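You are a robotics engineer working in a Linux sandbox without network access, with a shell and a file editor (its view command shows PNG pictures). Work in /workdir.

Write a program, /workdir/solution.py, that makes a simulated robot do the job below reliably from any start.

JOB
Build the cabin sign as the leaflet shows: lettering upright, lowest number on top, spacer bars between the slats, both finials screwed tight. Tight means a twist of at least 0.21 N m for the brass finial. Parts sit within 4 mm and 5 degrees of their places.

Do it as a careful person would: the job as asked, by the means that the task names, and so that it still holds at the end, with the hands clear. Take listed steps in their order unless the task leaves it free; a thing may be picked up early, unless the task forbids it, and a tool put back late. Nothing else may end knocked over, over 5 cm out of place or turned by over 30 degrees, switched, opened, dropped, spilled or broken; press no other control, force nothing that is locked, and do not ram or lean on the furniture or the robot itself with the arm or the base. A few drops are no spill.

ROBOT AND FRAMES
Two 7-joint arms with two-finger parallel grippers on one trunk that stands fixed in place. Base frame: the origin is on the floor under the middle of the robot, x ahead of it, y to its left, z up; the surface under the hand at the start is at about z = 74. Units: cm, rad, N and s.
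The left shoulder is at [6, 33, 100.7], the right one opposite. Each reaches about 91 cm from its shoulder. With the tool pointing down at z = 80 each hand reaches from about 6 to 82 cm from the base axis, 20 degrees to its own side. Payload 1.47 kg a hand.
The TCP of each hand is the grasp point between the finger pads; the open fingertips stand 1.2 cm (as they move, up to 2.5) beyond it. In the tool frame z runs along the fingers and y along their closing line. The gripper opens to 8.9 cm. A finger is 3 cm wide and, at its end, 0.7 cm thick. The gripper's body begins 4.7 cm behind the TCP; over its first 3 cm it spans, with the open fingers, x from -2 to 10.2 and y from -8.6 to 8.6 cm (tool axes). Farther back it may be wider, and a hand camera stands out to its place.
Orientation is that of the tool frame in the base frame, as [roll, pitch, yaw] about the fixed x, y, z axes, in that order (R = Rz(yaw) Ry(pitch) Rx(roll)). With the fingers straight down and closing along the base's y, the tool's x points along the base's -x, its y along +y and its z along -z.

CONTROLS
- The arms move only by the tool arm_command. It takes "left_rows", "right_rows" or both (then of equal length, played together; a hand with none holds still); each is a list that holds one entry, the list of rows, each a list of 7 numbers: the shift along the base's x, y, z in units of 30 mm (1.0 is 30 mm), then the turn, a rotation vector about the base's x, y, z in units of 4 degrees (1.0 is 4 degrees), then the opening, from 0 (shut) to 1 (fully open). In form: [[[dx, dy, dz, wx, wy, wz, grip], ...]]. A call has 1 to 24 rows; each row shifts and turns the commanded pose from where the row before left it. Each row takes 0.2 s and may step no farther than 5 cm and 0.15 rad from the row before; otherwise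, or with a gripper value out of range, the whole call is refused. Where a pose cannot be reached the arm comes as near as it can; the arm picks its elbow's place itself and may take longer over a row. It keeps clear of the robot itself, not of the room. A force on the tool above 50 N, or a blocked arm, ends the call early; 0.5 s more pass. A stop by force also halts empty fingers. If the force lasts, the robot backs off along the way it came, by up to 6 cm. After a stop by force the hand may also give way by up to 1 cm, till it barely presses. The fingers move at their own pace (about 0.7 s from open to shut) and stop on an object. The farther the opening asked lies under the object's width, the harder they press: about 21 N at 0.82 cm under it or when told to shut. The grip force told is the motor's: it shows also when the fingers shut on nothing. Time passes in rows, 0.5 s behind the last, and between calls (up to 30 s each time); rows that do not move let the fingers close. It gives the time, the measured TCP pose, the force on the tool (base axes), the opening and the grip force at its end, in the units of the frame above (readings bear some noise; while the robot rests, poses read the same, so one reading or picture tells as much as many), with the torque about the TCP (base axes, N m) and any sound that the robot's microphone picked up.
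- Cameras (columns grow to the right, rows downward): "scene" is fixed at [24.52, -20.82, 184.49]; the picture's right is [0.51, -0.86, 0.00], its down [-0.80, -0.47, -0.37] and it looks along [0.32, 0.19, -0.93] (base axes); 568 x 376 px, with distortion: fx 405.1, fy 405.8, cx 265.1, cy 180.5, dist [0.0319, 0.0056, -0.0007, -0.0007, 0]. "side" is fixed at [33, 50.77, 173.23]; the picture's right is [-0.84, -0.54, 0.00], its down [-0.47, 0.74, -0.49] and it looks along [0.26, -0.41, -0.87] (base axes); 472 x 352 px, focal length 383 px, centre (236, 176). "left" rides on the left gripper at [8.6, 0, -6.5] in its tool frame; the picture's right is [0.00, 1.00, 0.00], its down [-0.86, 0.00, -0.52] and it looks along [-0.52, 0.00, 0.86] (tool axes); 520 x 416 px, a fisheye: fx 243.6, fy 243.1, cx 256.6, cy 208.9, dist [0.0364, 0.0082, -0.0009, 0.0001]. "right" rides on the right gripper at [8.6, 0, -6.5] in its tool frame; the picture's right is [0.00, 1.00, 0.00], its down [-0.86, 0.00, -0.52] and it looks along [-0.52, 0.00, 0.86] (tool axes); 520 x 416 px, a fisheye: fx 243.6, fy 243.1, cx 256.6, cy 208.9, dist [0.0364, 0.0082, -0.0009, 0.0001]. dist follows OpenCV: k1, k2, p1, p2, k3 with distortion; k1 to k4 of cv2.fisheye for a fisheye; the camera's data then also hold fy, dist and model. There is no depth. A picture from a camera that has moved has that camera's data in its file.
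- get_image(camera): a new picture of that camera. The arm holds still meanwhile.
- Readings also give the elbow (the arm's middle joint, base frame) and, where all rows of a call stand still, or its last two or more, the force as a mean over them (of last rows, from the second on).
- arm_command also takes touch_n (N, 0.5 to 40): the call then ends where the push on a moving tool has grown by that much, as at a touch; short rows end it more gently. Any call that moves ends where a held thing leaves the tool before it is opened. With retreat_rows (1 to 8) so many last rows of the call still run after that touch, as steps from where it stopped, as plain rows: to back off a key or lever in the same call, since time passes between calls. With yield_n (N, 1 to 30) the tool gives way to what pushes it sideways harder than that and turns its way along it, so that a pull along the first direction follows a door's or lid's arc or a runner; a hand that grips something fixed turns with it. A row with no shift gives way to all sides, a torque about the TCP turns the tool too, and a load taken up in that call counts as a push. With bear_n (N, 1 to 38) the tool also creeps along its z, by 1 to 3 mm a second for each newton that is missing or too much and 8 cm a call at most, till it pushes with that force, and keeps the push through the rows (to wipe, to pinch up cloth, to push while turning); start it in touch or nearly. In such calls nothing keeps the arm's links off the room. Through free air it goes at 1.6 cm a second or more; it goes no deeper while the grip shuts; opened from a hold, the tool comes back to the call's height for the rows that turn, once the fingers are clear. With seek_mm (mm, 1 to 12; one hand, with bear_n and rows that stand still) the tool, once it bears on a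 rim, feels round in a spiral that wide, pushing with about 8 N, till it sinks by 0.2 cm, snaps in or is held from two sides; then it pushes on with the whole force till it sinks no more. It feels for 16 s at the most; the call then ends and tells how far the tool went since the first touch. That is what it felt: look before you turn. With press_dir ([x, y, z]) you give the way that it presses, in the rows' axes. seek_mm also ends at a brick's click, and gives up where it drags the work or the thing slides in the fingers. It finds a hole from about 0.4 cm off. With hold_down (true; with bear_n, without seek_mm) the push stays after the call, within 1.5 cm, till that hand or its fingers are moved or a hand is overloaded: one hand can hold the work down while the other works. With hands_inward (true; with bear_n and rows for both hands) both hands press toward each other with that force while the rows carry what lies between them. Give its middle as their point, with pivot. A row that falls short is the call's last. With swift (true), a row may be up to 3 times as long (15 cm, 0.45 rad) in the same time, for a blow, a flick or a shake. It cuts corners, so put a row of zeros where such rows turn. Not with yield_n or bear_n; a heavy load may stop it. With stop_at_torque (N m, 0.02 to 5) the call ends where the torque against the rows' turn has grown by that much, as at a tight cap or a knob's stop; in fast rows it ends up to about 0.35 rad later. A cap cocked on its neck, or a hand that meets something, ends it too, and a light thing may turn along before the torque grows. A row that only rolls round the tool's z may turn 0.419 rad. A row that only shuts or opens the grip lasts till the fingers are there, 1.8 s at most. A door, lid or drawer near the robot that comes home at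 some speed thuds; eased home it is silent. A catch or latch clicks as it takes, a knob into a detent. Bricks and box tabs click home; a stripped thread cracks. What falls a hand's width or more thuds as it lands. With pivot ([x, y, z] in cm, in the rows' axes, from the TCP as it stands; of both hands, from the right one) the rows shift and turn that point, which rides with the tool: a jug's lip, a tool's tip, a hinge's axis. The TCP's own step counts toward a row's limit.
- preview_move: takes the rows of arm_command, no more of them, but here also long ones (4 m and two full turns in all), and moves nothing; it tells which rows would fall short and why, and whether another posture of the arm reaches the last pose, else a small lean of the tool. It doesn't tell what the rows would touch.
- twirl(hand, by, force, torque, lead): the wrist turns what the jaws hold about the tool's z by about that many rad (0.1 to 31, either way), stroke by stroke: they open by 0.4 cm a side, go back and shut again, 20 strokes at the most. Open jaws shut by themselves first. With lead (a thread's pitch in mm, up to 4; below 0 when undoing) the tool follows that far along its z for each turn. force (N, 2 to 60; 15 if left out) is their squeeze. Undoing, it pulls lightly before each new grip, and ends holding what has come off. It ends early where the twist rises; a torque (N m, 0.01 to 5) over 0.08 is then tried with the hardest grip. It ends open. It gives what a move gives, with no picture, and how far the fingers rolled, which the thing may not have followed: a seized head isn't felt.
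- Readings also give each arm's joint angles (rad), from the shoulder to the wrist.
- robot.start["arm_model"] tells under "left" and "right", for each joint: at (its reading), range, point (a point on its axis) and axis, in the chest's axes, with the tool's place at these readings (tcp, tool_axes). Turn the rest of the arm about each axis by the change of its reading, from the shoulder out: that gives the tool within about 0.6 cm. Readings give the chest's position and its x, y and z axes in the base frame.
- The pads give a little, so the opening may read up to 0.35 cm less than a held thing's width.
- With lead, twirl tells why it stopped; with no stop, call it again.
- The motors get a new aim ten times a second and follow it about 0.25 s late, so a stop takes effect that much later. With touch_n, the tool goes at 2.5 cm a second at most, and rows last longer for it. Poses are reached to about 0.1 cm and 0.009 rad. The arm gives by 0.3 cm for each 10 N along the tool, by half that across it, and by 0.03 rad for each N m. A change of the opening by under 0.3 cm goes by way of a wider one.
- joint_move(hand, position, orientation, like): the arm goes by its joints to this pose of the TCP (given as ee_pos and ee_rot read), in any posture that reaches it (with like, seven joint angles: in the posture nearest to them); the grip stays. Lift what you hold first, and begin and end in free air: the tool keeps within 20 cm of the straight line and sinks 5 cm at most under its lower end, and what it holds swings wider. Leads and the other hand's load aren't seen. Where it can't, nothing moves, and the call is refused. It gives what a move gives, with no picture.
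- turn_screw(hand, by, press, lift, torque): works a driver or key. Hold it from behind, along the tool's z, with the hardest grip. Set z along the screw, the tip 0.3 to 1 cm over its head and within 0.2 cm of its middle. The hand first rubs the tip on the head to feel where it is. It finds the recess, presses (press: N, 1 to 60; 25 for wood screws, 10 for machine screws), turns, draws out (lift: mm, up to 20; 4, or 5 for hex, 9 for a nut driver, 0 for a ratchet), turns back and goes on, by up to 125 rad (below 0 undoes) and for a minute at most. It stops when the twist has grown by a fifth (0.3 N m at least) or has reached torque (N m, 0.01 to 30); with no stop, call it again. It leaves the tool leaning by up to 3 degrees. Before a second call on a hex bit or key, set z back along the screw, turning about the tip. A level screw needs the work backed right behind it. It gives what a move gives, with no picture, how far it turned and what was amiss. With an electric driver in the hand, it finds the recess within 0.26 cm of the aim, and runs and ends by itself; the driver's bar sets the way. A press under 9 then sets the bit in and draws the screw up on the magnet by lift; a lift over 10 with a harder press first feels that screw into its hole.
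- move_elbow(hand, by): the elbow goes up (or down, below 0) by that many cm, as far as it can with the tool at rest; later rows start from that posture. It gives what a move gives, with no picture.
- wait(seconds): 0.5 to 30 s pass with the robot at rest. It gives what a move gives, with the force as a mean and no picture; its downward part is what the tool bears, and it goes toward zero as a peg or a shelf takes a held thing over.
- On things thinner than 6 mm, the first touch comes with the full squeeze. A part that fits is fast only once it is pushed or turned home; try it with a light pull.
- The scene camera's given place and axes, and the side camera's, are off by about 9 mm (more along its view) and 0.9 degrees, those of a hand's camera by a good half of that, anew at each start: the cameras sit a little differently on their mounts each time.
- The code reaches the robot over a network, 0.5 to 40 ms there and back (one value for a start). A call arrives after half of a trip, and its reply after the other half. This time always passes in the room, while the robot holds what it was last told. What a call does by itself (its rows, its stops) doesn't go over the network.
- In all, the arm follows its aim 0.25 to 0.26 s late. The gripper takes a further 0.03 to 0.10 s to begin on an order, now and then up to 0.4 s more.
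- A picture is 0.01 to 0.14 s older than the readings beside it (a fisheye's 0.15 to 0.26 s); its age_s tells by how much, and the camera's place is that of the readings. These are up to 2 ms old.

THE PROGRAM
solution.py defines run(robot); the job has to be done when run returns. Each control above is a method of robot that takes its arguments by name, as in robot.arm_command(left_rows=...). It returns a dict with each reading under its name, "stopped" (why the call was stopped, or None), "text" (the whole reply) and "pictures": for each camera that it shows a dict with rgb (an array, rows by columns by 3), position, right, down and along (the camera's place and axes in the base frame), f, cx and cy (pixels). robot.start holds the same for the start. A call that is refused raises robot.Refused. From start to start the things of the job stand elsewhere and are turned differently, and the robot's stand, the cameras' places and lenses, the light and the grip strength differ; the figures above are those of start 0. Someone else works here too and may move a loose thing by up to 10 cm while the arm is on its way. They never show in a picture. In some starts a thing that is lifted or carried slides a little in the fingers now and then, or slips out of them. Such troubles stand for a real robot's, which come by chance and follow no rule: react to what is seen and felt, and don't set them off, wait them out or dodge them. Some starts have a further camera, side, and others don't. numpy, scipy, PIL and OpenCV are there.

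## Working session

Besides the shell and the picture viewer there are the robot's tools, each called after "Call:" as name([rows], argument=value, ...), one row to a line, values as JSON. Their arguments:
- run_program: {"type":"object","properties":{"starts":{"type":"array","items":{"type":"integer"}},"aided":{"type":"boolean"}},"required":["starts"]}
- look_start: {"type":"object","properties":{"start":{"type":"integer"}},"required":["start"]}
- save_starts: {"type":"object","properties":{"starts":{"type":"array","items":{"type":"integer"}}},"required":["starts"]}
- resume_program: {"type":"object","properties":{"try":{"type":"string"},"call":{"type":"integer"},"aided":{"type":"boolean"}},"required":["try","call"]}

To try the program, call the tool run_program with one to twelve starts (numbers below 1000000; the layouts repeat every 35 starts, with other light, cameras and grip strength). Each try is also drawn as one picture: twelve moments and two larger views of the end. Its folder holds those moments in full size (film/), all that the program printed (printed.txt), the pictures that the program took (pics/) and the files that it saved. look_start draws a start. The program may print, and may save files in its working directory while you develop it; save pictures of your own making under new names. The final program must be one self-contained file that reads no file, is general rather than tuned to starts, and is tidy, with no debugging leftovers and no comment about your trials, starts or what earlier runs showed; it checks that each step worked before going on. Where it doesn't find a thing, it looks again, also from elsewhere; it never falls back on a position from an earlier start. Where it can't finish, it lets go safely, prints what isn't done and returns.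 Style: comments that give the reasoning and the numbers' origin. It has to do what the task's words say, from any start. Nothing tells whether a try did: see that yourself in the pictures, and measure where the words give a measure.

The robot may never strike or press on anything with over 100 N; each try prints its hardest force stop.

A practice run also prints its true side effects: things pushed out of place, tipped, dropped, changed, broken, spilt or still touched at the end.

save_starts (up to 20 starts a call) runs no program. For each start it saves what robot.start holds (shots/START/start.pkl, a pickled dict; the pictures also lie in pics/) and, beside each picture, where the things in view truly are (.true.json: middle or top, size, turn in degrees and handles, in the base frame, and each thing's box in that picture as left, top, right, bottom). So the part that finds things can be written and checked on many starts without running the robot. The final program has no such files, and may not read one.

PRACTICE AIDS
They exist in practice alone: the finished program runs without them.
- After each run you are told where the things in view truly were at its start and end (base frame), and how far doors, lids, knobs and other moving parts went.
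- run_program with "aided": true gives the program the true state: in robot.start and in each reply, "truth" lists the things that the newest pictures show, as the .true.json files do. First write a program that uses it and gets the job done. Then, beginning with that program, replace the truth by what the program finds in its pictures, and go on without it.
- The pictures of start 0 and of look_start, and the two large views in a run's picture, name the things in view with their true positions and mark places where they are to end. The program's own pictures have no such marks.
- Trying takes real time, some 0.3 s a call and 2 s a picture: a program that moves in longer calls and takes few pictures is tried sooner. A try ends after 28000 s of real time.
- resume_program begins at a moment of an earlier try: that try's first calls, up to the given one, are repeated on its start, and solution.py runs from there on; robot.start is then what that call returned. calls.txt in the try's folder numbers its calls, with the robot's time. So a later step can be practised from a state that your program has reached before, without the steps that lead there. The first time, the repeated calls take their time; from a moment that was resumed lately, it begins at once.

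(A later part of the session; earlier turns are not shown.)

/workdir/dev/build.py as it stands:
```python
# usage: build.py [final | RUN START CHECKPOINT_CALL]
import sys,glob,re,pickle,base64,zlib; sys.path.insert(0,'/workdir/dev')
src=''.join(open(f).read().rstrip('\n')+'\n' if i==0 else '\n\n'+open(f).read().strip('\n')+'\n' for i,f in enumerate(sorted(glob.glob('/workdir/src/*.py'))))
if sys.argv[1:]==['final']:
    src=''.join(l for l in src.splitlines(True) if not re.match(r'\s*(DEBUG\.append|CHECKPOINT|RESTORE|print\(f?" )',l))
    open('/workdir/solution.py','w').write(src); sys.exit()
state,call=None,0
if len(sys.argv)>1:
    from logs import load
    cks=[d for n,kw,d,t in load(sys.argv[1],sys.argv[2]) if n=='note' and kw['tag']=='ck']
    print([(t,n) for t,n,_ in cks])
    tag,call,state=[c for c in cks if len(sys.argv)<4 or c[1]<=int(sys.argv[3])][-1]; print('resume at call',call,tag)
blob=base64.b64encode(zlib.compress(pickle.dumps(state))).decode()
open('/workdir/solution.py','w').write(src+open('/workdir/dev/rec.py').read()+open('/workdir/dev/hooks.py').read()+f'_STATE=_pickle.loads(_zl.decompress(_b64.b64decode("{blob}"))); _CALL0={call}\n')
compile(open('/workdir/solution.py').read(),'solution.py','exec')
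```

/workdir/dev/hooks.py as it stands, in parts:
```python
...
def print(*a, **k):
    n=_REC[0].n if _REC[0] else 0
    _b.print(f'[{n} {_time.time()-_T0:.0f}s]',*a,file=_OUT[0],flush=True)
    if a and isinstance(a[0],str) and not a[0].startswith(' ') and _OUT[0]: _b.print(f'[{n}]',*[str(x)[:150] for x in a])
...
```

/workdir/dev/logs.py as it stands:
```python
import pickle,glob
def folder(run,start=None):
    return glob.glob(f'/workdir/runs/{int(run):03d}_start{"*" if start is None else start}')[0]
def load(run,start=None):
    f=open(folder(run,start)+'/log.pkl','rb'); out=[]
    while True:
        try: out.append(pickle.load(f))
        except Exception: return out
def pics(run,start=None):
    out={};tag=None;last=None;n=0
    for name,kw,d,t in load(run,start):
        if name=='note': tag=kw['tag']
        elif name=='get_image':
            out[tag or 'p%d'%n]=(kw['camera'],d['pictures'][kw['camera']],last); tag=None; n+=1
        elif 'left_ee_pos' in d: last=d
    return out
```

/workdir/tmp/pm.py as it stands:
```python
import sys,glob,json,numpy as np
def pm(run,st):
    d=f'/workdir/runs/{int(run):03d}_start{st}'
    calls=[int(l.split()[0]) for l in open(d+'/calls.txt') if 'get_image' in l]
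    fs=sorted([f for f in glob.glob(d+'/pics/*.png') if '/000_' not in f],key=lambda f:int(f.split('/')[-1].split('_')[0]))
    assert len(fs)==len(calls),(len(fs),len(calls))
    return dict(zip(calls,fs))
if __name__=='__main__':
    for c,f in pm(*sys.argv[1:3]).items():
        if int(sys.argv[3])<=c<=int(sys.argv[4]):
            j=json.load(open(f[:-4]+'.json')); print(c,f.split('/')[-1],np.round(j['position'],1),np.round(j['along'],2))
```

Call:
run_program(starts=[1051,1052,1054,1061,1062,1064,1065,1067,1068,1069,1072,1073])

```text
start 1051: the program ran to its end; ended at 1136 s after 552 calls; force stops 0; side effects: none; picture: runs/035_start1051/film.png
truly, at the start (base frame, cm): sign plinth middle [48.1, 5.2, 75.8], turned -25.0 degrees; grooved post middle [68.2, -12.9, 75.7], turned -70.0 degrees; grooved post middle [72.9, -36.8, 75.8], turned 26.0 degrees; blue name slat middle [47.3, -35.0, 76.6], turned -180.0 degrees; spacer bar middle [46.4, 35.0, 76.2], turned -179.0 degrees; red name slat middle [47.3, -25.8, 76.6], turned -180.0 degrees; spacer bar middle [46.3, 32.4, 76.2], turned -179.0 degrees; black name slat middle [57.9, -44.3, 75.8], turned -171.0 degrees; spacer bar middle [46.4, 28.8, 76.2], turned -179.0 degrees; green name slat middle [47.3, -30.4, 76.6], turned -180.0 degrees; top rail middle [50.0, 23.1, 76.2], turned -179.0 degrees; brass finial middle [62.8, 35.4, 76.9], turned 91.0 degrees; brass finial middle [62.9, 29.2, 76.9], turned 91.0 degrees; spacer board middle [49.9, 28.9, 74.8], turned -89.0 degrees; slat board middle [50.8, -32.7, 75.5], turned -90.0 degrees
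truly, at the end (base frame, cm): sign plinth middle [48.1, 5.2, 75.8], turned -25.0 degrees; grooved post middle [59.9, -0.3, 86.7], turned 152.0 degrees; grooved post middle [36.3, 10.8, 86.7], turned -28.0 degrees; blue name slat middle [48.0, 5.3, 79.4], turned 155.0 degrees; spacer bar middle [48.2, 5.2, 91.4], turned 155.0 degrees; red name slat middle [48.2, 5.2, 84.2], turned 155.0 degrees; spacer bar middle [48.2, 5.2, 86.6], turned 155.0 degrees; black name slat middle [48.1, 5.3, 89.0], turned 155.0 degrees; spacer bar middle [48.0, 5.2, 81.8], turned 155.0 degrees; green name slat middle [48.1, 5.3, 93.8], turned 155.0 degrees; top rail middle [48.1, 5.1, 96.4], turned 155.0 degrees; brass finial middle [36.3, 10.8, 99.1], turned 100.0 degrees; brass finial middle [59.9, -0.3, 99.1], turned 100.0 degrees; green plaque middle [22.1, -75.0, 95.7], turned -180.0 degrees
the slat 18 did not go in; trying again
the finial is tightened to 0.33 N m
the finial is tightened to 0.33 N m
the sign is built

start 1052: the program ran to its end; ended at 1059 s after 504 calls; force stops 0; side effects: none; picture: runs/035_start1052/film.png
truly, at the start (base frame, cm): sign plinth middle [50.8, 5.5, 75.8], turned 33.0 degrees; grooved post middle [46.8, -43.1, 75.7], turned 95.0 degrees; grooved post middle [70.6, -4.2, 75.7], turned 61.0 degrees; blue name slat middle [46.6, -28.4, 76.6], turned 180.0 degrees; spacer bar middle [47.6, 40.8, 76.2], turned -177.0 degrees; red name slat middle [46.6, -19.2, 76.6], turned 180.0 degrees; spacer bar middle [47.8, 37.2, 76.2], turned -177.0 degrees; black name slat middle [46.6, -33.0, 76.6], turned 180.0 degrees; spacer bar middle [48.0, 33.6, 76.2], turned -177.0 degrees; green name slat middle [46.6, -23.8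, 76.6], turned 180.0 degrees; top rail middle [51.8, 28.0, 76.2], turned -177.0 degrees; brass finial middle [65.3, 42.0, 76.9], turned -143.0 degrees; brass finial middle [65.7, 33.9, 76.9], turned 26.0 degrees; spacer board middle [51.5, 33.8, 74.8], turned -87.0 degrees; slat board middle [50.1, -26.1, 75.5], turned -90.0 degrees; cabin sign leaflet middle [81.5, 33.2, 87.3], turned -91.0 degrees
truly, at the end (base frame, cm): sign plinth middle [50.8, 5.5, 75.8], turned 33.0 degrees; grooved post middle [40.0, -1.6, 86.7], turned 30.0 degrees; grooved post middle [61.7, 12.6, 86.7], turned -150.0 degrees; blue name slat middle [50.8, 5.4, 79.4], turned -146.0 degrees; spacer bar middle [50.8, 5.5, 91.4], turned -146.0 degrees; red name slat middle [50.8, 5.5, 84.2], turned -146.0 degrees; spacer bar middle [50.8, 5.5, 86.6], turned -146.0 degrees; black name slat middle [50.8, 5.5, 89.0], turned -146.0 degrees; spacer bar middle [50.8, 5.5, 81.8], turned 34.0 degrees; green name slat middle [50.8, 5.5, 93.8], turned -146.0 degrees; top rail middle [50.8, 5.6, 96.4], turned -147.0 degrees; brass finial middle [61.7, 12.6, 99.1], turned -105.0 degrees; brass finial middle [40.0, -1.6, 99.1], turned 34.0 degrees; green plaque middle [22.0, -70.0, 95.7], turned 180.0 degrees
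the rail did not go in; trying again
the finial is tightened to 0.33 N m
the finial is tightened to 0.33 N m
the sign is built

start 1054: the program ran to its end; ended at 1181 s after 573 calls; force stops 0; side effects: none; picture: runs/035_start1054/film.png
truly, at the start (base frame, cm): sign plinth middle [57.3, -6.2, 75.8], turned -173.0 degrees; grooved post middle [32.3, -12.9, 76.2], turned -110.0 degrees; grooved post middle [63.3, -26.7, 75.7], turned 9.0 degrees; blue name slat middle [35.0, -27.6, 76.6], turned 177.0 degrees; spacer bar middle [38.3, 41.1, 76.2], turned -180.0 degrees; red name slat middle [35.4, -18.4, 76.6], turned 177.0 degrees; spacer bar middle [38.3, 37.5, 76.2], turned -180.0 degrees; black name slat middle [34.8, -32.2, 76.6], turned 177.0 degrees; spacer bar middle [38.3, 33.9, 76.2], turned -180.0 degrees; green name slat middle [35.2, -23.0, 76.6], turned 177.0 degrees; top rail middle [41.8, 28.1, 76.2], turned -180.0 degrees; brass finial middle [54.5, 41.4, 76.9], turned -46.0 degrees; brass finial middle [54.8, 33.9, 76.9], turned 90.0 degrees; spacer board middle [41.8, 33.9, 74.8], turned -90.0 degrees; slat board middle [38.6, -25.4, 75.5], turned -93.0 degrees; cabin sign leaflet middle [71.7, 32.8, 87.3], turned -85.0 degrees
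truly, at the end (base frame, cm): sign plinth middle [43.1, -2.1, 75.8], turned 168.0 degrees; grooved post middle [30.4, 0.6, 86.7], turned -14.0 degrees; grooved post middle [55.8, -4.7, 86.7], turned 165.0 degrees; blue name slat middle [43.2, -2.1, 79.4], turned 168.0 degrees; spacer bar middle [43.1, -2.1, 91.4], turned 168.0 degrees; red name slat middle [43.1, -2.1, 84.2], turned 168.0 degrees; spacer bar middle [43.1, -2.1, 86.6], turned 168.0 degrees; black name slat middle [43.1, -2.1, 89.0], turned 168.0 degrees; spacer bar middle [43.1, -2.1, 81.8], turned 168.0 degrees; green name slat middle [43.2, -2.1, 93.8], turned 168.0 degrees; top rail middle [43.1, -2.1, 96.4], turned 168.0 degrees; brass finial middle [30.4, 0.6, 99.1], turned -139.0 degrees; brass finial middle [55.8, -4.7, 99.1], turned 71.0 degrees; green plaque middle [12.1, -70.0, 95.7], turned -180.0 degrees; spacer board middle [41.8, 33.9, 74.8], turned -90.0 degrees; slat board middle [38.6, -25.4, 75.5], turned -93.0 degrees
drawing the plinth 17 cm nearer
the finial is tightened to 0.33 N m
the finial did not go in; trying again
the finial did not go in; trying again
the finial did not go in; trying again
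the finial did not go in; trying again
the finial did not go in; trying again
the finial did not go in; trying again
the finial did not go in; trying again
the finial is tightened to 0.33 N m
the sign is built

start 1061: the program ran to its end; ended at 1311 s after 652 calls; force stops 0; side effects: none; picture: runs/035_start1061/film.png
truly, at the start (base frame, cm): sign plinth middle [65.2, 4.2, 75.8], turned -92.0 degrees; grooved post middle [54.3, -7.6, 75.7], turned 3.0 degrees; grooved post middle [79.2, -18.6, 75.7], turned 4.0 degrees; blue name slat middle [57.3, -30.0, 76.6], turned -180.0 degrees; spacer bar middle [58.4, 41.6, 76.2], turned 178.0 degrees; red name slat middle [57.3, -20.8, 76.6], turned -180.0 degrees; spacer bar middle [58.3, 38.0, 76.2], turned 178.0 degrees; black name slat middle [63.3, -40.7, 75.8], turned 5.0 degrees; spacer bar middle [58.1, 34.4, 76.2], turned 178.0 degrees; green name slat middle [57.3, -25.4, 76.6], turned -180.0 degrees; top rail middle [61.4, 28.4, 76.2], turned 178.0 degrees; brass finial middle [76.4, 41.2, 76.9], turned -151.0 degrees; brass finial middle [74.6, 33.7, 76.9], turned 88.0 degrees; slat board middle [60.8, -27.7, 75.5], turned -90.0 degrees; spacer board middle [61.6, 34.2, 74.8], turned -92.0 degrees
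truly, at the end (base frame, cm): sign plinth middle [57.7, 4.0, 75.8], turned -111.0 degrees; grooved post middle [53.0, -8.1, 86.7], turned 66.0 degrees; grooved post middle [62.3, 16.1, 86.7], turned -114.0 degrees; blue name slat middle [57.7, 4.0, 79.4], turned -111.0 degrees; spacer bar middle [57.7, 4.0, 91.4], turned -111.0 degrees; red name slat middle [57.7, 3.9, 84.2], turned -111.0 degrees; spacer bar middle [57.7, 4.0, 86.6], turned -111.0 degrees; black name slat middle [57.7, 4.0, 89.0], turned 69.0 degrees; spacer bar middle [57.6, 3.9, 81.8], turned 69.0 degrees; green name slat middle [57.7, 4.0, 93.8], turned -111.0 degrees; top rail middle [57.6, 3.9, 96.4], turned -111.0 degrees; brass finial middle [53.0, -8.1, 99.1], turned -170.0 degrees; brass finial middle [62.3, 16.1, 99.1], turned 153.0 degrees; green plaque middle [32.1, -70.0, 95.7], turned -180.0 degrees; lacquer spray can middle [-2.0, -67.0, 103.8], turned -180.0 degrees
drawing the plinth 3 cm nearer
the post has been moved to a free spot
drawing the plinth 12 cm nearer
the post did not go in; trying again
the spacer has slipped out of the fingers
the slat 12 has slipped out of the fingers
the finial is tightened to 0.33 N m
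the finial did not go in; trying again
the finial is tightened to 0.33 N m
the sign is built

start 1062: the program ran to its end; ended at 1429 s after 710 calls; force stops 0; side effects: none; picture: runs/035_start1062/film.png
truly, at the start (base frame, cm): sign plinth middle [67.2, 7.4, 75.8], turned 82.0 degrees; grooved post middle [80.6, 9.0, 75.7], turned 28.0 degrees; grooved post middle [66.2, -34.4, 76.2], turned 81.0 degrees; blue name slat middle [57.4, -24.6, 76.6], turned -177.0 degrees; spacer bar middle [58.3, 45.2, 76.2], turned 179.0 degrees; red name slat middle [57.0, -15.4, 76.6], turned -177.0 degrees; spacer bar middle [58.3, 41.6, 76.2], turned 179.0 degrees; black name slat middle [57.6, -29.2, 76.6], turned -177.0 degrees; spacer bar middle [58.2, 38.0, 76.2], turned 179.0 degrees; green name slat middle [57.2, -20.0, 76.6], turned -177.0 degrees; top rail middle [61.7, 54.8, 74.6], turned 167.0 degrees; brass finial middle [74.8, 44.0, 76.9], turned 89.0 degrees; brass finial middle [74.7, 37.8, 76.9], turned 89.0 degrees; slat board middle [60.8, -22.1, 75.5], turned -87.0 degrees; spacer board middle [61.7, 37.9, 74.8], turned -91.0 degrees
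truly, at the end (base frame, cm): sign plinth middle [57.4, 7.4, 75.8], turned 64.0 degrees; grooved post middle [63.2, 19.1, 86.7], turned -119.0 degrees; grooved post middle [51.7, -4.2, 86.7], turned 61.0 degrees; blue name slat middle [57.5, 7.5, 79.4], turned -116.0 degrees; spacer bar middle [57.5, 7.4, 91.4], turned -116.0 degrees; red name slat middle [57.5, 7.5, 84.2], turned -116.0 degrees; spacer bar middle [57.4, 7.4, 86.6], turned -116.0 degrees; black name slat middle [57.5, 7.5, 89.0], turned -116.0 degrees; spacer bar middle [57.4, 7.4, 81.8], turned 64.0 degrees; green name slat middle [57.5, 7.5, 93.8], turned -116.0 degrees; top rail middle [57.5, 7.5, 96.4], turned 64.0 degrees; brass finial middle [51.7, -4.2, 99.1], turned 131.0 degrees; brass finial middle [63.2, 19.1, 99.1], turned 159.0 degrees; green plaque middle [32.1, -65.0, 95.7], turned -180.0 degrees; lacquer spray button middle [-2.0, -62.0, 114.0], slid to -0.0 (shut 0.0, open 0.3); lacquer spray can middle [-2.0, -62.0, 103.8], turned -180.0 degrees
truly, parts that move: lacquer spray button slides from 0 (shut) to 3 (open) mm: -0 at the start, -0 to -0 on the way, -0 at the end
drawing the plinth 3 cm nearer
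drawing the plinth 3 cm nearer
drawing the plinth 14 cm nearer
the right hand did not get hold of the post
the post has slipped out of the fingers
stopped in row 1 (right hand): the held thing left the tool; the commanded pose is now the measured one
the spacer did not go in; trying again
the slat 16 has slipped out of the fingers
the finial is tightened to 0.33 N m
the finial is tightened to 0.33 N m
the sign is built

start 1064: the program ran to its end; ended at 1248 s after 616 calls; force stops 0; side effects: none; picture: runs/035_start1064/film.png
truly, at the start (base frame, cm): sign plinth middle [69.8, 11.3, 75.8], turned -4.0 degrees; grooved post middle [76.3, -9.0, 75.7], turned -127.0 degrees; grooved post middle [77.3, 0.1, 75.7], turned -117.0 degrees; blue name slat middle [52.3, -20.0, 76.6], turned -180.0 degrees; spacer bar middle [52.0, 51.3, 76.2], turned 177.0 degrees; red name slat middle [52.3, -10.8, 76.6], turned -180.0 degrees; spacer bar middle [51.8, 47.7, 76.2], turned 177.0 degrees; black name slat middle [52.3, -24.6, 76.6], turned -180.0 degrees; spacer bar middle [51.6, 44.1, 76.2], turned 177.0 degrees; green name slat middle [52.3, -15.4, 76.6], turned -180.0 degrees; top rail middle [54.8, 38.1, 76.2], turned 177.0 degrees; brass finial middle [68.4, 49.5, 76.9], turned 87.0 degrees; brass finial middle [68.1, 43.3, 76.9], turned 87.0 degrees; spacer board middle [55.1, 43.9, 74.8], turned -93.0 degrees; slat board middle [55.8, -17.7, 75.5], turned -90.0 degrees
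truly, at the end (base frame, cm): sign plinth middle [53.8, 9.1, 75.8], turned 19.0 degrees; grooved post middle [41.6, 4.7, 86.7], turned 16.0 degrees; grooved post middle [66.1, 13.4, 86.7], turned -164.0 degrees; blue name slat middle [53.8, 9.1, 79.4], turned -160.0 degrees; spacer bar middle [53.9, 9.0, 91.4], turned -160.0 degrees; red name slat middle [53.9, 9.1, 84.2], turned -160.0 degrees; spacer bar middle [53.8, 9.0, 86.6], turned -160.0 degrees; black name slat middle [53.9, 9.1, 89.0], turned -160.0 degrees; spacer bar middle [53.9, 9.1, 81.8], turned -160.0 degrees; green name slat middle [53.9, 9.1, 93.8], turned -160.0 degrees; top rail middle [53.8, 9.1, 96.4], turned -160.0 degrees; brass finial middle [41.6, 4.7, 99.1], turned 124.0 degrees; brass finial middle [66.1, 13.4, 99.1], turned 156.0 degrees; green plaque middle [27.1, -60.0, 95.7], turned -180.0 degrees; lacquer spray can middle [-7.0, -57.0, 103.8], turned -180.0 degrees
truly, parts that move: lacquer spray button slides from 0 (shut) to 3 (open) mm: -0 at the start, -0 to -0 on the way, -0 at the end
drawing the plinth 15 cm nearer
drawing the plinth 3 cm nearer
drawing the plinth 11 cm nearer
no hand can take the post to its place
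no hand can draw the post out
no camera can get a view
the post did not go in; trying again
the finial is tightened to 0.33 N m
the finial is tightened to 0.33 N m
the sign is built

start 1065: the program ran to its end; ended at 1297 s after 644 calls; force stops 0; side effects: none; picture: runs/035_start1065/film.png
truly, at the start (base frame, cm): sign plinth middle [57.2, -0.3, 75.8], turned -92.0 degrees; grooved post middle [77.5, -38.6, 76.1], turned -38.0 degrees; grooved post middle [75.1, -18.5, 75.7], turned -159.0 degrees; blue name slat middle [52.3, -35.0, 76.6], turned -180.0 degrees; spacer bar middle [52.3, 35.5, 76.2], turned -180.0 degrees; red name slat middle [52.3, -25.8, 76.6], turned -180.0 degrees; spacer bar middle [52.3, 31.9, 76.2], turned -180.0 degrees; black name slat middle [51.1, -45.1, 75.8], turned -177.0 degrees; spacer bar middle [52.3, 28.3, 76.2], turned -180.0 degrees; green name slat middle [52.3, -30.4, 76.6], turned -180.0 degrees; top rail middle [43.8, 9.5, 75.6], turned -97.0 degrees; brass finial middle [68.8, 34.5, 76.9], turned 90.0 degrees; brass finial middle [68.8, 28.3, 76.9], turned 90.0 degrees; slat board middle [55.8, -32.7, 75.5], turned -90.0 degrees; spacer board middle [55.8, 28.3, 74.8], turned -90.0 degrees
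truly, at the end (base frame, cm): sign plinth middle [57.2, -0.3, 75.8], turned -92.0 degrees; grooved post middle [57.6, 12.6, 86.7], turned -95.0 degrees; grooved post middle [56.8, -13.3, 86.7], turned 85.0 degrees; blue name slat middle [57.2, -0.3, 79.4], turned -91.0 degrees; spacer bar middle [57.2, -0.3, 91.4], turned 88.0 degrees; red name slat middle [57.2, -0.3, 84.2], turned -92.0 degrees; spacer bar middle [57.2, -0.4, 86.6], turned 88.0 degrees; black name slat middle [57.2, -0.4, 89.0], turned -92.0 degrees; spacer bar middle [57.2, -0.4, 81.8], turned 89.0 degrees; green name slat middle [57.2, -0.3, 93.8], turned -92.0 degrees; top rail middle [57.3, -0.3, 96.4], turned -92.0 degrees; brass finial middle [56.7, -13.3, 99.1], turned 18.0 degrees; brass finial middle [57.6, 12.6, 99.1], turned 143.0 degrees; green plaque middle [27.1, -75.0, 95.7], turned -180.0 degrees
the post did not go in; trying again
the post did not go in; trying again
the spacer did not go in; trying again
the slat 14 did not go in; trying again
the left hand did not get hold of the finial
the finial is tightened to 0.33 N m
no hand can take the finial to its place
the finial has been moved to a free spot
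the finial is tightened to 0.33 N m
the sign is built

start 1067: the program ran to its end; ended at 1189 s after 576 calls; force stops 0; side effects: none; picture: runs/035_start1067/film.png
truly, at the start (base frame, cm): sign plinth middle [49.8, 10.1, 75.8], turned 15.0 degrees; grooved post middle [55.6, -8.6, 76.1], turned -69.0 degrees; grooved post middle [50.0, -38.0, 76.1], turned 125.0 degrees; blue name slat middle [45.0, -24.6, 76.6], turned 178.0 degrees; spacer bar middle [46.1, 46.8, 76.2], turned 0.0 degrees; red name slat middle [45.3, -15.4, 76.6], turned 178.0 degrees; spacer bar middle [48.5, 42.9, 76.2], turned 174.0 degrees; black name slat middle [44.8, -29.2, 76.6], turned 178.0 degrees; spacer bar middle [48.2, 39.3, 76.2], turned 174.0 degrees; green name slat middle [45.1, -20.0, 76.6], turned 178.0 degrees; top rail middle [46.0, 34.1, 76.2], turned -7.0 degrees; brass finial middle [65.2, 43.8, 76.9], turned 84.0 degrees; brass finial middle [64.6, 37.6, 76.9], turned 84.0 degrees; slat board middle [48.5, -22.5, 75.5], turned -92.0 degrees; spacer board middle [51.6, 38.9, 74.8], turned -96.0 degrees
truly, at the end (base frame, cm): sign plinth middle [49.8, 10.1, 75.8], turned 15.0 degrees; grooved post middle [62.3, 13.5, 86.7], turned -168.0 degrees; grooved post middle [37.3, 6.7, 86.7], turned 12.0 degrees; blue name slat middle [49.9, 10.1, 79.4], turned 16.0 degrees; spacer bar middle [49.9, 10.1, 91.4], turned 16.0 degrees; red name slat middle [49.8, 10.1, 84.2], turned -164.0 degrees; spacer bar middle [49.8, 10.1, 86.6], turned -164.0 degrees; black name slat middle [49.8, 10.1, 89.0], turned -164.0 degrees; spacer bar middle [49.8, 10.1, 81.8], turned -164.0 degrees; green name slat middle [49.9, 10.1, 93.8], turned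 16.0 degrees; top rail middle [49.9, 10.0, 96.4], turned 15.0 degrees; brass finial middle [37.4, 6.7, 99.1], turned 121.0 degrees; brass finial middle [62.3, 13.5, 99.1], turned -114.0 degrees; green plaque middle [22.0, -65.0, 95.7], turned 180.0 degrees
the post did not go in; trying again
no hand can take the slat 18 to its place
there is no room to draw the slat 18 out
the finial is tightened to 0.33 N m
the finial is tightened to 0.33 N m
the sign is built

start 1068: the program ran to its end; ended at 1278 s after 611 calls; force stops 0; side effects: none; picture: runs/035_start1068/film.png
truly, at the start (base frame, cm): sign plinth middle [48.4, 3.7, 75.8], turned -1.0 degrees; grooved post middle [27.5, -12.2, 75.7], turned 61.0 degrees; grooved post middle [58.0, -33.0, 76.1], turned 180.0 degrees; blue name slat middle [36.6, -30.1, 76.6], turned -180.0 degrees; spacer bar middle [39.1, 41.8, 76.2], turned 175.0 degrees; red name slat middle [36.6, -20.9, 76.6], turned -180.0 degrees; spacer bar middle [34.5, 38.2, 76.2], turned -5.0 degrees; black name slat middle [36.6, -34.7, 76.6], turned -180.0 degrees; spacer bar middle [38.5, 34.6, 76.2], turned 175.0 degrees; green name slat middle [36.6, -25.5, 76.6], turned -180.0 degrees; top rail middle [41.5, 28.5, 76.2], turned 175.0 degrees; brass finial middle [57.0, 38.0, 76.9], turned -72.0 degrees; brass finial middle [55.0, 33.2, 76.9], turned 85.0 degrees; slat board middle [40.0, -27.8, 75.5], turned -90.0 degrees; spacer board middle [42.0, 34.3, 74.8], turned -95.0 degrees; cabin sign leaflet middle [71.4, 35.6, 87.3], turned -88.0 degrees
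truly, at the end (base frame, cm): sign plinth middle [48.4, 3.7, 75.8], turned -1.0 degrees; grooved post middle [61.4, 3.5, 86.7], turned 177.0 degrees; grooved post middle [35.4, 3.9, 86.7], turned -4.0 degrees; blue name slat middle [48.4, 3.7, 79.4], turned 179.0 degrees; spacer bar middle [48.5, 3.7, 91.4], turned 179.0 degrees; red name slat middle [48.5, 3.7, 84.2], turned 179.0 degrees; spacer bar middle [48.4, 3.7, 81.8], turned -1.0 degrees; black name slat middle [48.4, 3.7, 89.0], turned 179.0 degrees; spacer bar middle [48.4, 3.7, 86.6], turned 179.0 degrees; green name slat middle [48.4, 3.7, 93.8], turned 179.0 degrees; top rail middle [48.4, 3.6, 96.4], turned 179.0 degrees; brass finial middle [35.4, 3.9, 99.1], turned -62.0 degrees; brass finial middle [61.4, 3.6, 99.1], turned 68.0 degrees; green plaque middle [12.0, -70.0, 95.7], turned 180.0 degrees; spacer board middle [42.0, 34.3, 74.8], turned -95.0 degrees; slat board middle [40.0, -27.8, 75.5], turned -90.0 degrees
the post is not where it was
the finial is tightened to 0.33 N m
the finial has slipped out of the fingers
no hand can take the finial to its place
the finial has been moved to a free spot
no hand can take the finial to its place
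the finial has been moved to a free spot
the finial is tightened to 0.33 N m
the sign is built

start 1069: the program ran to its end; ended at 1256 s after 596 calls; force stops 0; side effects: none; picture: runs/035_start1069/film.png
truly, at the start (base frame, cm): sign plinth middle [53.2, -7.8, 75.8], turned 54.0 degrees; grooved post middle [66.9, -52.4, 75.7], turned -111.0 degrees; grooved post middle [68.2, -22.5, 75.7], turned 68.0 degrees; blue name slat middle [52.3, -40.0, 76.6], turned -180.0 degrees; spacer bar middle [51.5, 30.9, 76.2], turned 173.0 degrees; red name slat middle [52.3, -30.8, 76.6], turned -180.0 degrees; spacer bar middle [51.1, 27.3, 76.2], turned 173.0 degrees; black name slat middle [48.8, -49.4, 76.4], turned -150.0 degrees; spacer bar middle [50.7, 23.7, 76.2], turned 173.0 degrees; green name slat middle [52.3, -35.4, 76.6], turned -180.0 degrees; top rail middle [53.5, 17.5, 76.2], turned 173.0 degrees; brass finial middle [67.8, 28.0, 76.9], turned 83.0 degrees; brass finial middle [68.4, 22.7, 76.9], turned -8.0 degrees; spacer board middle [54.2, 23.3, 74.8], turned -97.0 degrees; slat board middle [55.8, -37.7, 75.5], turned -90.0 degrees
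truly, at the end (base frame, cm): sign plinth middle [46.8, -7.3, 75.8], turned 49.0 degrees; grooved post middle [55.3, 2.6, 86.7], turned -134.0 degrees; grooved post middle [38.3, -17.1, 86.7], turned 47.0 degrees; blue name slat middle [46.7, -7.4, 79.4], turned -131.0 degrees; spacer bar middle [46.8, -7.2, 91.4], turned 49.0 degrees; red name slat middle [46.7, -7.3, 84.2], turned -131.0 degrees; spacer bar middle [46.8, -7.3, 86.6], turned -131.0 degrees; black name slat middle [46.7, -7.3, 89.0], turned -131.0 degrees; spacer bar middle [46.7, -7.3, 81.8], turned -131.0 degrees; green name slat middle [46.7, -7.3, 93.8], turned -131.0 degrees; top rail middle [46.7, -7.3, 96.4], turned 50.0 degrees; brass finial middle [55.3, 2.6, 99.1], turned -120.0 degrees; brass finial middle [38.3, -17.1, 99.1], turned 154.0 degrees; green plaque middle [27.1, -80.0, 95.7], turned -180.0 degrees
the plinth is not where it was
no hand can take the slat 18 to its place
no camera can get a view
the slat 16 is not where it was
the finial is tightened to 0.33 N m
the finial is tightened to 0.33 N m
the sign is built

start 1072: the program ran to its end; ended at 1089 s after 523 calls; force stops 0; side effects: none; picture: runs/035_start1072/film.png
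truly, at the start (base frame, cm): sign plinth middle [50.0, 4.3, 75.8], turned 81.0 degrees; grooved post middle [76.7, -14.6, 75.7], turned -148.0 degrees; grooved post middle [82.2, -40.6, 75.7], turned 163.0 degrees; blue name slat middle [55.0, -29.0, 76.6], turned 178.0 degrees; spacer bar middle [58.4, 42.3, 76.2], turned 174.0 degrees; red name slat middle [55.3, -19.8, 76.6], turned 178.0 degrees; spacer bar middle [58.0, 38.7, 76.2], turned 174.0 degrees; black name slat middle [54.9, -33.6, 76.6], turned 178.0 degrees; spacer bar middle [57.7, 35.1, 76.2], turned 174.0 degrees; green name slat middle [55.2, -24.4, 76.6], turned 178.0 degrees; top rail middle [60.6, 29.0, 76.2], turned 174.0 degrees; brass finial middle [74.7, 39.7, 76.9], turned 84.0 degrees; brass finial middle [74.1, 33.5, 76.9], turned 84.0 degrees; slat board middle [58.6, -26.8, 75.5], turned -92.0 degrees; spacer board middle [61.2, 34.8, 74.8], turned -96.0 degrees
truly, at the end (base frame, cm): sign plinth middle [50.0, 4.3, 75.8], turned 81.0 degrees; grooved post middle [48.0, -8.5, 86.7], turned 79.0 degrees; grooved post middle [51.9, 17.2, 86.7], turned -102.0 degrees; blue name slat middle [49.9, 4.3, 79.4], turned -98.0 degrees; spacer bar middle [50.0, 4.2, 91.4], turned 82.0 degrees; red name slat middle [50.0, 4.3, 84.2], turned -98.0 degrees; spacer bar middle [50.0, 4.3, 86.6], turned 82.0 degrees; black name slat middle [50.0, 4.3, 89.0], turned -98.0 degrees; spacer bar middle [50.0, 4.3, 81.8], turned 82.0 degrees; green name slat middle [50.0, 4.3, 93.8], turned -98.0 degrees; top rail middle [50.0, 4.4, 96.4], turned 82.0 degrees; brass finial middle [51.9, 17.2, 99.1], turned -83.0 degrees; brass finial middle [48.0, -8.5, 99.1], turned -116.0 degrees; green plaque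 middle [32.1, -70.0, 95.7], turned -180.0 degrees; lacquer spray button middle [-2.0, -67.0, 114.0], slid to -0.0 (shut 0.0, open 0.3); lacquer spray can middle [-2.0, -67.0, 103.8], turned -180.0 degrees
truly, parts that move: lacquer spray button slides from 0 (shut) to 3 (open) mm: -0 at the start, -0 to -0 on the way, -0 at the end
the spacer did not go in; trying again
the spacer did not go in; trying again
the finial is tightened to 0.33 N m
the finial is tightened to 0.33 N m
the sign is built

start 1073: the program ran to its end; ended at 445 s after 238 calls; force stops 0; side effects: none; picture: runs/035_start1073/film.png
truly, at the start (base frame, cm): sign plinth middle [51.5, 9.3, 75.8], turned 20.0 degrees; grooved post middle [60.5, -35.8, 76.1], turned 111.0 degrees; grooved post middle [71.5, -0.4, 75.7], turned -41.0 degrees; blue name slat middle [46.3, -23.9, 76.6], turned 178.0 degrees; spacer bar middle [44.3, 47.2, 76.2], turned -6.0 degrees; red name slat middle [46.6, -14.8, 76.6], turned 178.0 degrees; spacer bar middle [47.6, 43.2, 76.2], turned -180.0 degrees; black name slat middle [41.0, -33.8, 74.6], turned 179.0 degrees; spacer bar middle [47.6, 39.6, 76.2], turned -180.0 degrees; green name slat middle [46.4, -19.3, 76.6], turned 178.0 degrees; top rail middle [51.1, 33.8, 76.2], turned -180.0 degrees; brass finial middle [64.1, 45.9, 76.9], turned 90.0 degrees; brass finial middle [64.1, 39.7, 76.9], turned 90.0 degrees; slat board middle [49.9, -21.7, 75.5], turned -92.0 degrees; spacer board middle [51.1, 39.6, 74.8], turned -90.0 degrees
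truly, at the end (base frame, cm): sign plinth middle [51.5, 9.3, 75.8], turned 20.0 degrees; grooved post middle [63.7, 13.7, 86.7], turned -160.0 degrees; grooved post middle [39.3, 5.0, 86.7], turned 19.0 degrees; blue name slat middle [46.3, -23.9, 76.6], turned 178.0 degrees; spacer bar middle [44.3, 47.2, 76.2], turned -6.0 degrees; red name slat middle [46.6, -14.8, 76.6], turned 178.0 degrees; spacer bar middle [47.6, 43.2, 76.2], turned -180.0 degrees; black name slat middle [41.0, -33.8, 74.6], turned 179.0 degrees; spacer bar middle [47.6, 39.6, 76.2], turned -180.0 degrees; green name slat middle [46.4, -19.3, 76.6], turned 178.0 degrees; top rail middle [51.1, 33.8, 76.2], turned -180.0 degrees; brass finial middle [64.1, 45.9, 76.9], turned 90.0 degrees; brass finial middle [64.1, 39.7, 76.9], turned 90.0 degrees; spacer board middle [51.1, 39.6, 74.8], turned -90.0 degrees; slat board middle [49.9, -21.7, 75.5], turned -92.0 degrees
the post is not where it was
the post did not go in; trying again
the post did not go in; trying again
no hand can take the slat 18 to its place
there is no room to draw the slat 18 out
no camera can get a view
no camera can get a view
no camera can get a view
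no camera can get a view
no camera can get a view
no camera can get a view
no camera can get a view
no camera can get a view
no camera can get a view
no camera can get a view
no camera can get a view
no camera can get a view
no camera can get a view
no camera can get a view
no camera can get a view
no camera can get a view
no camera can get a view
no camera can get a view
no camera can get a view
no camera can get a view
no camera can get a view
no camera can get a view
no camera can get a view
giving up, since the same step has been tried again and again; not fitted: slat 18, spacer, slat 16, spacer, slat 14, spacer, slat 12, rail, finial, finial
```

View /workdir/runs/035_start1073/film.png

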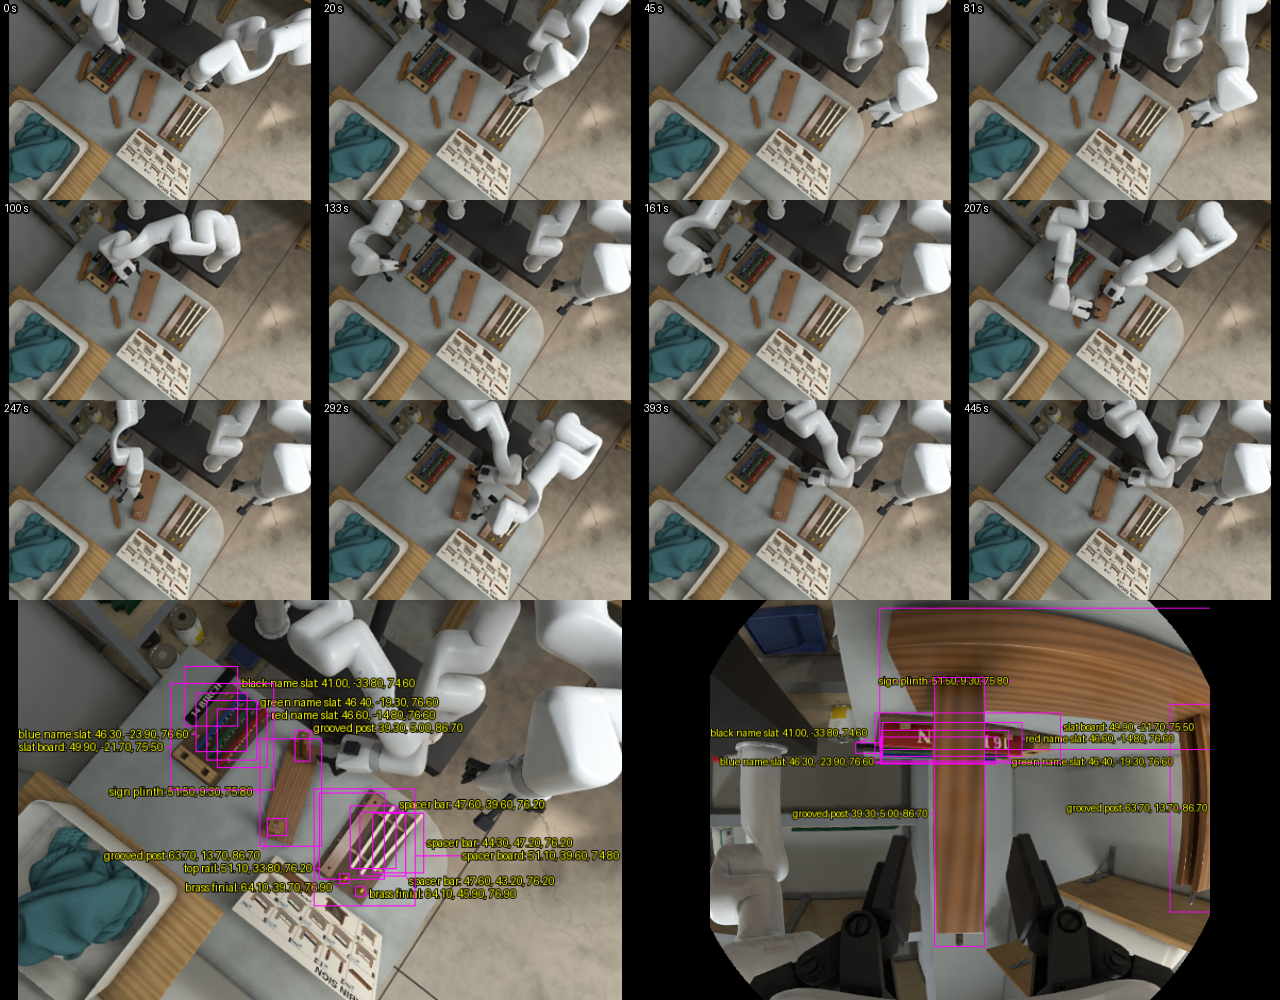

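```bash
cd /workdir; tail -32 runs/035_start1073/calls.txt | tr '\n' ';'; echo; python tmp/pm.py 35 1073 170 238; cat dev/build2.py; cat dev/off.py
```

```text
207 380.5 s wait;208 382.1 s wait;209 384.7 s wait;210 386.2 s wait;211 388.9 s wait;212 390.4 s wait;213 393.1 s wait;214 394.6 s wait;215 397.3 s wait;216 398.8 s wait;217 401.4 s wait;218 402.9 s wait;219 405.5 s wait;220 407.0 s wait;221 409.6 s wait;222 411.1 s wait;223 413.8 s wait;224 415.3 s wait;225 418.1 s wait;226 419.6 s wait;227 422.3 s wait;228 423.8 s wait;229 426.5 s wait;230 428.0 s wait;231 430.7 s wait;232 432.3 s wait;233 434.9 s wait;234 436.4 s wait;235 439.1 s wait;236 440.7 s wait;237 443.4 s wait;238 444.9 s wait;
170 200_right.png [35.5 15.9 85.1] [ 0.34 -0.94  0.02]
173 203_left.png [59.  21.4 99.6] [-0.77 -0.41 -0.48]
175 205_right.png [35.4 16.  84.5] [ 0.34 -0.94  0.01]
178 208_left.png [59.  21.4 99.6] [-0.77 -0.41 -0.48]
179 209_right.png [35.4 15.9 85. ] [ 0.34 -0.94  0.02]
182 213_left.png [59.  21.4 99.6] [-0.77 -0.41 -0.48]
184 215_right.png [35.6 15.9 83.8] [ 0.33 -0.94  0.01]
189 220_left.png [59.  21.4 99.6] [-0.77 -0.41 -0.48]
191 222_right.png [33.6 21.6 86. ] [ 0.33 -0.94  0.01]
# usage: build2.py START SIDE CALL : dev build that resumes a recorder-less try with the second finial in the hand
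import sys,subprocess
st,side,call=sys.argv[1:4]
subprocess.run(['python','/workdir/dev/build.py','32',st],check=True,stdout=subprocess.DEVNULL)
open('/workdir/solution.py','a').write(f'''
_CALL0={call}
_R=RESTORE
def RESTORE(c):
    _R(c)
    for a in c.arms:
        a.read(_START[0]); a.aim=a.tool.copy(); a.grip=0.0 if a.side=="{side}" else 1.0
    f=c.named("finial",built=False)[0]; a=c.{side}
    f.holder=a; a.held=f; f.level=False; f.local=pose(1.1*Z,axes(-Z,X))
''')
# offline helpers: rebuild Views from a log
import sys,glob,time,pickle; sys.path.insert(0,'/workdir/dev')
for f in sorted(glob.glob('/workdir/src/*.py')): exec(compile(open(f).read(),f,'exec'))
from logs import *; from mont import *
from PIL import Image
np.set_printoptions(precision=2,suppress=True,linewidth=200)
DEBUG=[]
import os
if os.path.exists('/workdir/tmp/a.png'): os.remove('/workdir/tmp/a.png')
KIND={'sign plinth':'plinth','top rail':'rail','spacer bar':'spacer','brass finial':'finial','slat board':'slat board','spacer board':'spacer board','grooved post':'post'}
def kind_of(t): return KIND.get(t['name'],t['name'].split()[0] if 'name slat' in t['name'] else None)
def replay(run,s=None,only=None):
    L=load(run,s)
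    class R: start=L[0][2]
    cell=Cell(R); views=[]; truth={}; n=0
    for name,kw,d,t in L:
        if name=='note' or 'refused' in d: continue
        for th in d.get('truth',[]): truth[(th['name'],tuple(th['centre']))]=th
        if name=='get_image':
            if kw['camera'] in('left','right'):
                if only is None or n in only: views.append(View(getattr(cell,kw['camera']),d['pictures'][kw['camera']]))
                n+=1
        else:
            for a in cell.arms: a.read(d)
    return cell,views,[t for t in truth.values() if kind_of(t)]
def centre(th):
    return carry(th.T,[0,0,{'finial':2.1-BALL_HEIGHT,'slat board':1.1,'spacer board':.4}.get(th.kind,0)])
def overlay(v,things,sc=2,classes=False):
    im=v.image.clip(0,255).astype(np.uint8)
    if classes:
        cols=dict(table=(120,120,120),wood=(255,120,0),board=(110,50,20),pine=(255,220,120),cream=(255,255,255),brass=(255,255,0),red=(255,0,0),green=(0,255,0),blue=(60,60,255),black=(160,0,160))
        im=sum(v.chance[k][...,None]*np.array(c) for k,c in cols.items()).astype(np.uint8)
    m=cv2.resize(v.free,v.camera.size)<60; im[m]=im[m]*.7+np.array([0,40,60])
    im=cv2.resize(im,None,fx=sc,fy=sc,interpolation=cv2.INTER_CUBIC)
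    for t in things:
        tr=Trace(v,t,[o for o in things if o is not t])
        for u,r in zip(tr.uv,tr.rim): cv2.circle(im,tuple(np.round(((u+.5)*sc-.5)*16).astype(int).tolist()),12,(0,255,0) if r else (0,255,255),-1,cv2.LINE_AA,4)
    return Image.fromarray(im)
def snap(run,s,calls,state_at=None):
    """cell as believed at picture call state_at (default: first of calls), and Views of those picture calls"""
    L=load(run,s)
    class R: start=L[0][2]
    cell=Builder(R); views=[]; n=0; truth={}
    notes={d[0]:d for name,kw,d,t in L if name=='note' and kw['tag']=='look'}
    calls=[max(k for k in notes if k<=c) for c in calls]
    _,things,fixes,bias=notes[max(k for k in notes if k<=state_at) if state_at else min(calls)]
    for a,f,b in zip(cell.arms,fixes,bias): a.camera.fix,a.camera.offset,a.sightings=(f[0],f[1],list(f[2])) if len(f)==3 else (np.array(f),np.eye(4),[]); a.bias=np.array(b)
    for name,kw,d,t in L[1:]:
        if name=='note':
            if kw['tag']=='state': n=d[1]
            continue
        if 'refused' in d: continue
        n+=1
        if n>max(calls): break
        if name=='get_image':
            if n in calls:
                views.append(View(getattr(cell,kw['camera']),d['pictures'][kw['camera']])); views[-1].n=n; views[-1].truth=d.get('truth')
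        else:
            for a in cell.arms: a.read(d)
    for kind,T,h,level,sure,built in things:
        t=Thing(kind,np.array(T)); t.level,t.sure,t.built=level,sure,built
        if h: t.holder=getattr(cell,h); t.holder.held=t
        cell.things.append(t)
    if things: cell.furnish(cell.named('slat board')[0].T,cell.named('spacer board')[0].T); cell.unseen=[]
    return cell,views
```

```bash
cd /workdir && cat > solution.py <<'EOF'
import pickle
def run(robot):
    pickle.dump({k:v for k,v in robot.start.items() if k!='pictures'},open('st.pkl','wb'))
    print({k:v for k,v in robot.start.items() if 'joint' in k or 'ee_' in k or 'gap' in k or 'elbow' in k})
EOF
for s in 1064 1067 1069 1073; do echo $s; awk '{print $1,$2,$4}' runs/035_start$s/calls.txt | awk '{if($3=="wait"&&p=="wait"&&n++<3)print $1,$2,"gap",$2-t2; t2=t1; t1=$2; p=$3}' | tr '\n' ';'; echo; done; sed -n '186,200p' runs/035_start1073/calls.txt | tr '\n' ';'
```

```text
1064
161 329.8 gap 33;174 347.6 gap 5;
1067
165 312.3 gap 33;
1069
170 330.1 gap 33;256 462.4 gap 3.1;
1073
65 137.6 gap 3.4;194 353.5 gap 33.1;195 356.1 gap 4.1;
186 312.7 s arm_command;187 313.6 s arm_command;188 315.1 s arm_command;189 315.2 s get_image;190 316.3 s wait;191 316.3 s get_image;192 320.4 s joint_move;193 352.0 s wait;194 353.5 s wait;195 356.1 s wait;196 357.7 s wait;197 360.2 s wait;198 361.7 s wait;199 364.2 s wait;200 365.8 s wait;
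```

Call:
resume_program(try="035_start1073", call=195)

```text
start 1073: the program ran to its end; ended at 356 s after 0 calls; force stops 0; side effects: none; picture: runs/036_start1073/film.png
truly, at the start (base frame, cm): sign plinth middle [51.5, 9.3, 75.8], turned 20.0 degrees; grooved post middle [60.5, -35.8, 76.1], turned 111.0 degrees; grooved post middle [71.5, -0.4, 75.7], turned -41.0 degrees; blue name slat middle [46.3, -23.9, 76.6], turned 178.0 degrees; spacer bar middle [44.3, 47.2, 76.2], turned -6.0 degrees; red name slat middle [46.6, -14.8, 76.6], turned 178.0 degrees; spacer bar middle [47.6, 43.2, 76.2], turned -180.0 degrees; black name slat middle [41.0, -33.8, 74.6], turned 179.0 degrees; spacer bar middle [47.6, 39.6, 76.2], turned -180.0 degrees; green name slat middle [46.4, -19.3, 76.6], turned 178.0 degrees; top rail middle [51.1, 33.8, 76.2], turned -180.0 degrees; brass finial middle [64.1, 45.9, 76.9], turned 90.0 degrees; brass finial middle [64.1, 39.7, 76.9], turned 90.0 degrees; slat board middle [49.9, -21.7, 75.5], turned -92.0 degrees; spacer board middle [51.1, 39.6, 74.8], turned -90.0 degrees
truly, at the end (base frame, cm): sign plinth middle [51.5, 9.3, 75.8], turned 20.0 degrees; grooved post middle [63.7, 13.7, 86.7], turned -160.0 degrees; grooved post middle [39.3, 5.0, 86.7], turned 19.0 degrees; blue name slat middle [46.3, -23.9, 76.6], turned 178.0 degrees; spacer bar middle [44.3, 47.2, 76.2], turned -6.0 degrees; red name slat middle [46.6, -14.8, 76.6], turned 178.0 degrees; spacer bar middle [47.6, 43.2, 76.2], turned -180.0 degrees; black name slat middle [41.0, -33.8, 74.6], turned 179.0 degrees; spacer bar middle [47.6, 39.6, 76.2], turned -180.0 degrees; green name slat middle [46.4, -19.3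, 76.6], turned 178.0 degrees; top rail middle [51.1, 33.8, 76.2], turned -180.0 degrees; brass finial middle [64.1, 45.9, 76.9], turned 90.0 degrees; brass finial middle [64.1, 39.7, 76.9], turned 90.0 degrees; spacer board middle [51.1, 39.6, 74.8], turned -90.0 degrees; slat board middle [49.9, -21.7, 75.5], turned -92.0 degrees
{'left_ee_pos': [29.93, 47.94, 113.99], 'left_ee_rot': [3.141, 0.002, -0.003], 'left_finger_gap': 8.9, 'left_joint angles': [-0.527, -0.618, -0.019, 2.091, -0.012, 1.669, -0.548], 'left_elbow': [-4.94, 26.49, 127.48], 'right_ee_pos': [36.76, 12.15, 90.1], 'right_ee_rot': [-3.138, 1.039, 1.909], 'right_finger_gap': 4.65, 'right_joint angles': [1.265, 1.148, -0.021, 0.665, -0.654, 2.145, -0.782], 'right_elbow': [15.14, -5.26, 107.76]}
```

Call:
save_starts(starts=[1073,1064,1067,1069])

```text
shots/1073: start.pkl, pics/000_scene.true.json, pics/000_right.true.json, pics/000_left.true.json, pics/000_side.true.json
shots/1064: start.pkl, pics/000_scene.true.json, pics/000_right.true.json, pics/000_left.true.json, pics/000_side.true.json
shots/1067: start.pkl, pics/000_scene.true.json, pics/000_right.true.json, pics/000_left.true.json, pics/000_side.true.json
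shots/1069: start.pkl, pics/000_scene.true.json, pics/000_right.true.json, pics/000_left.true.json, pics/000_side.true.json
```

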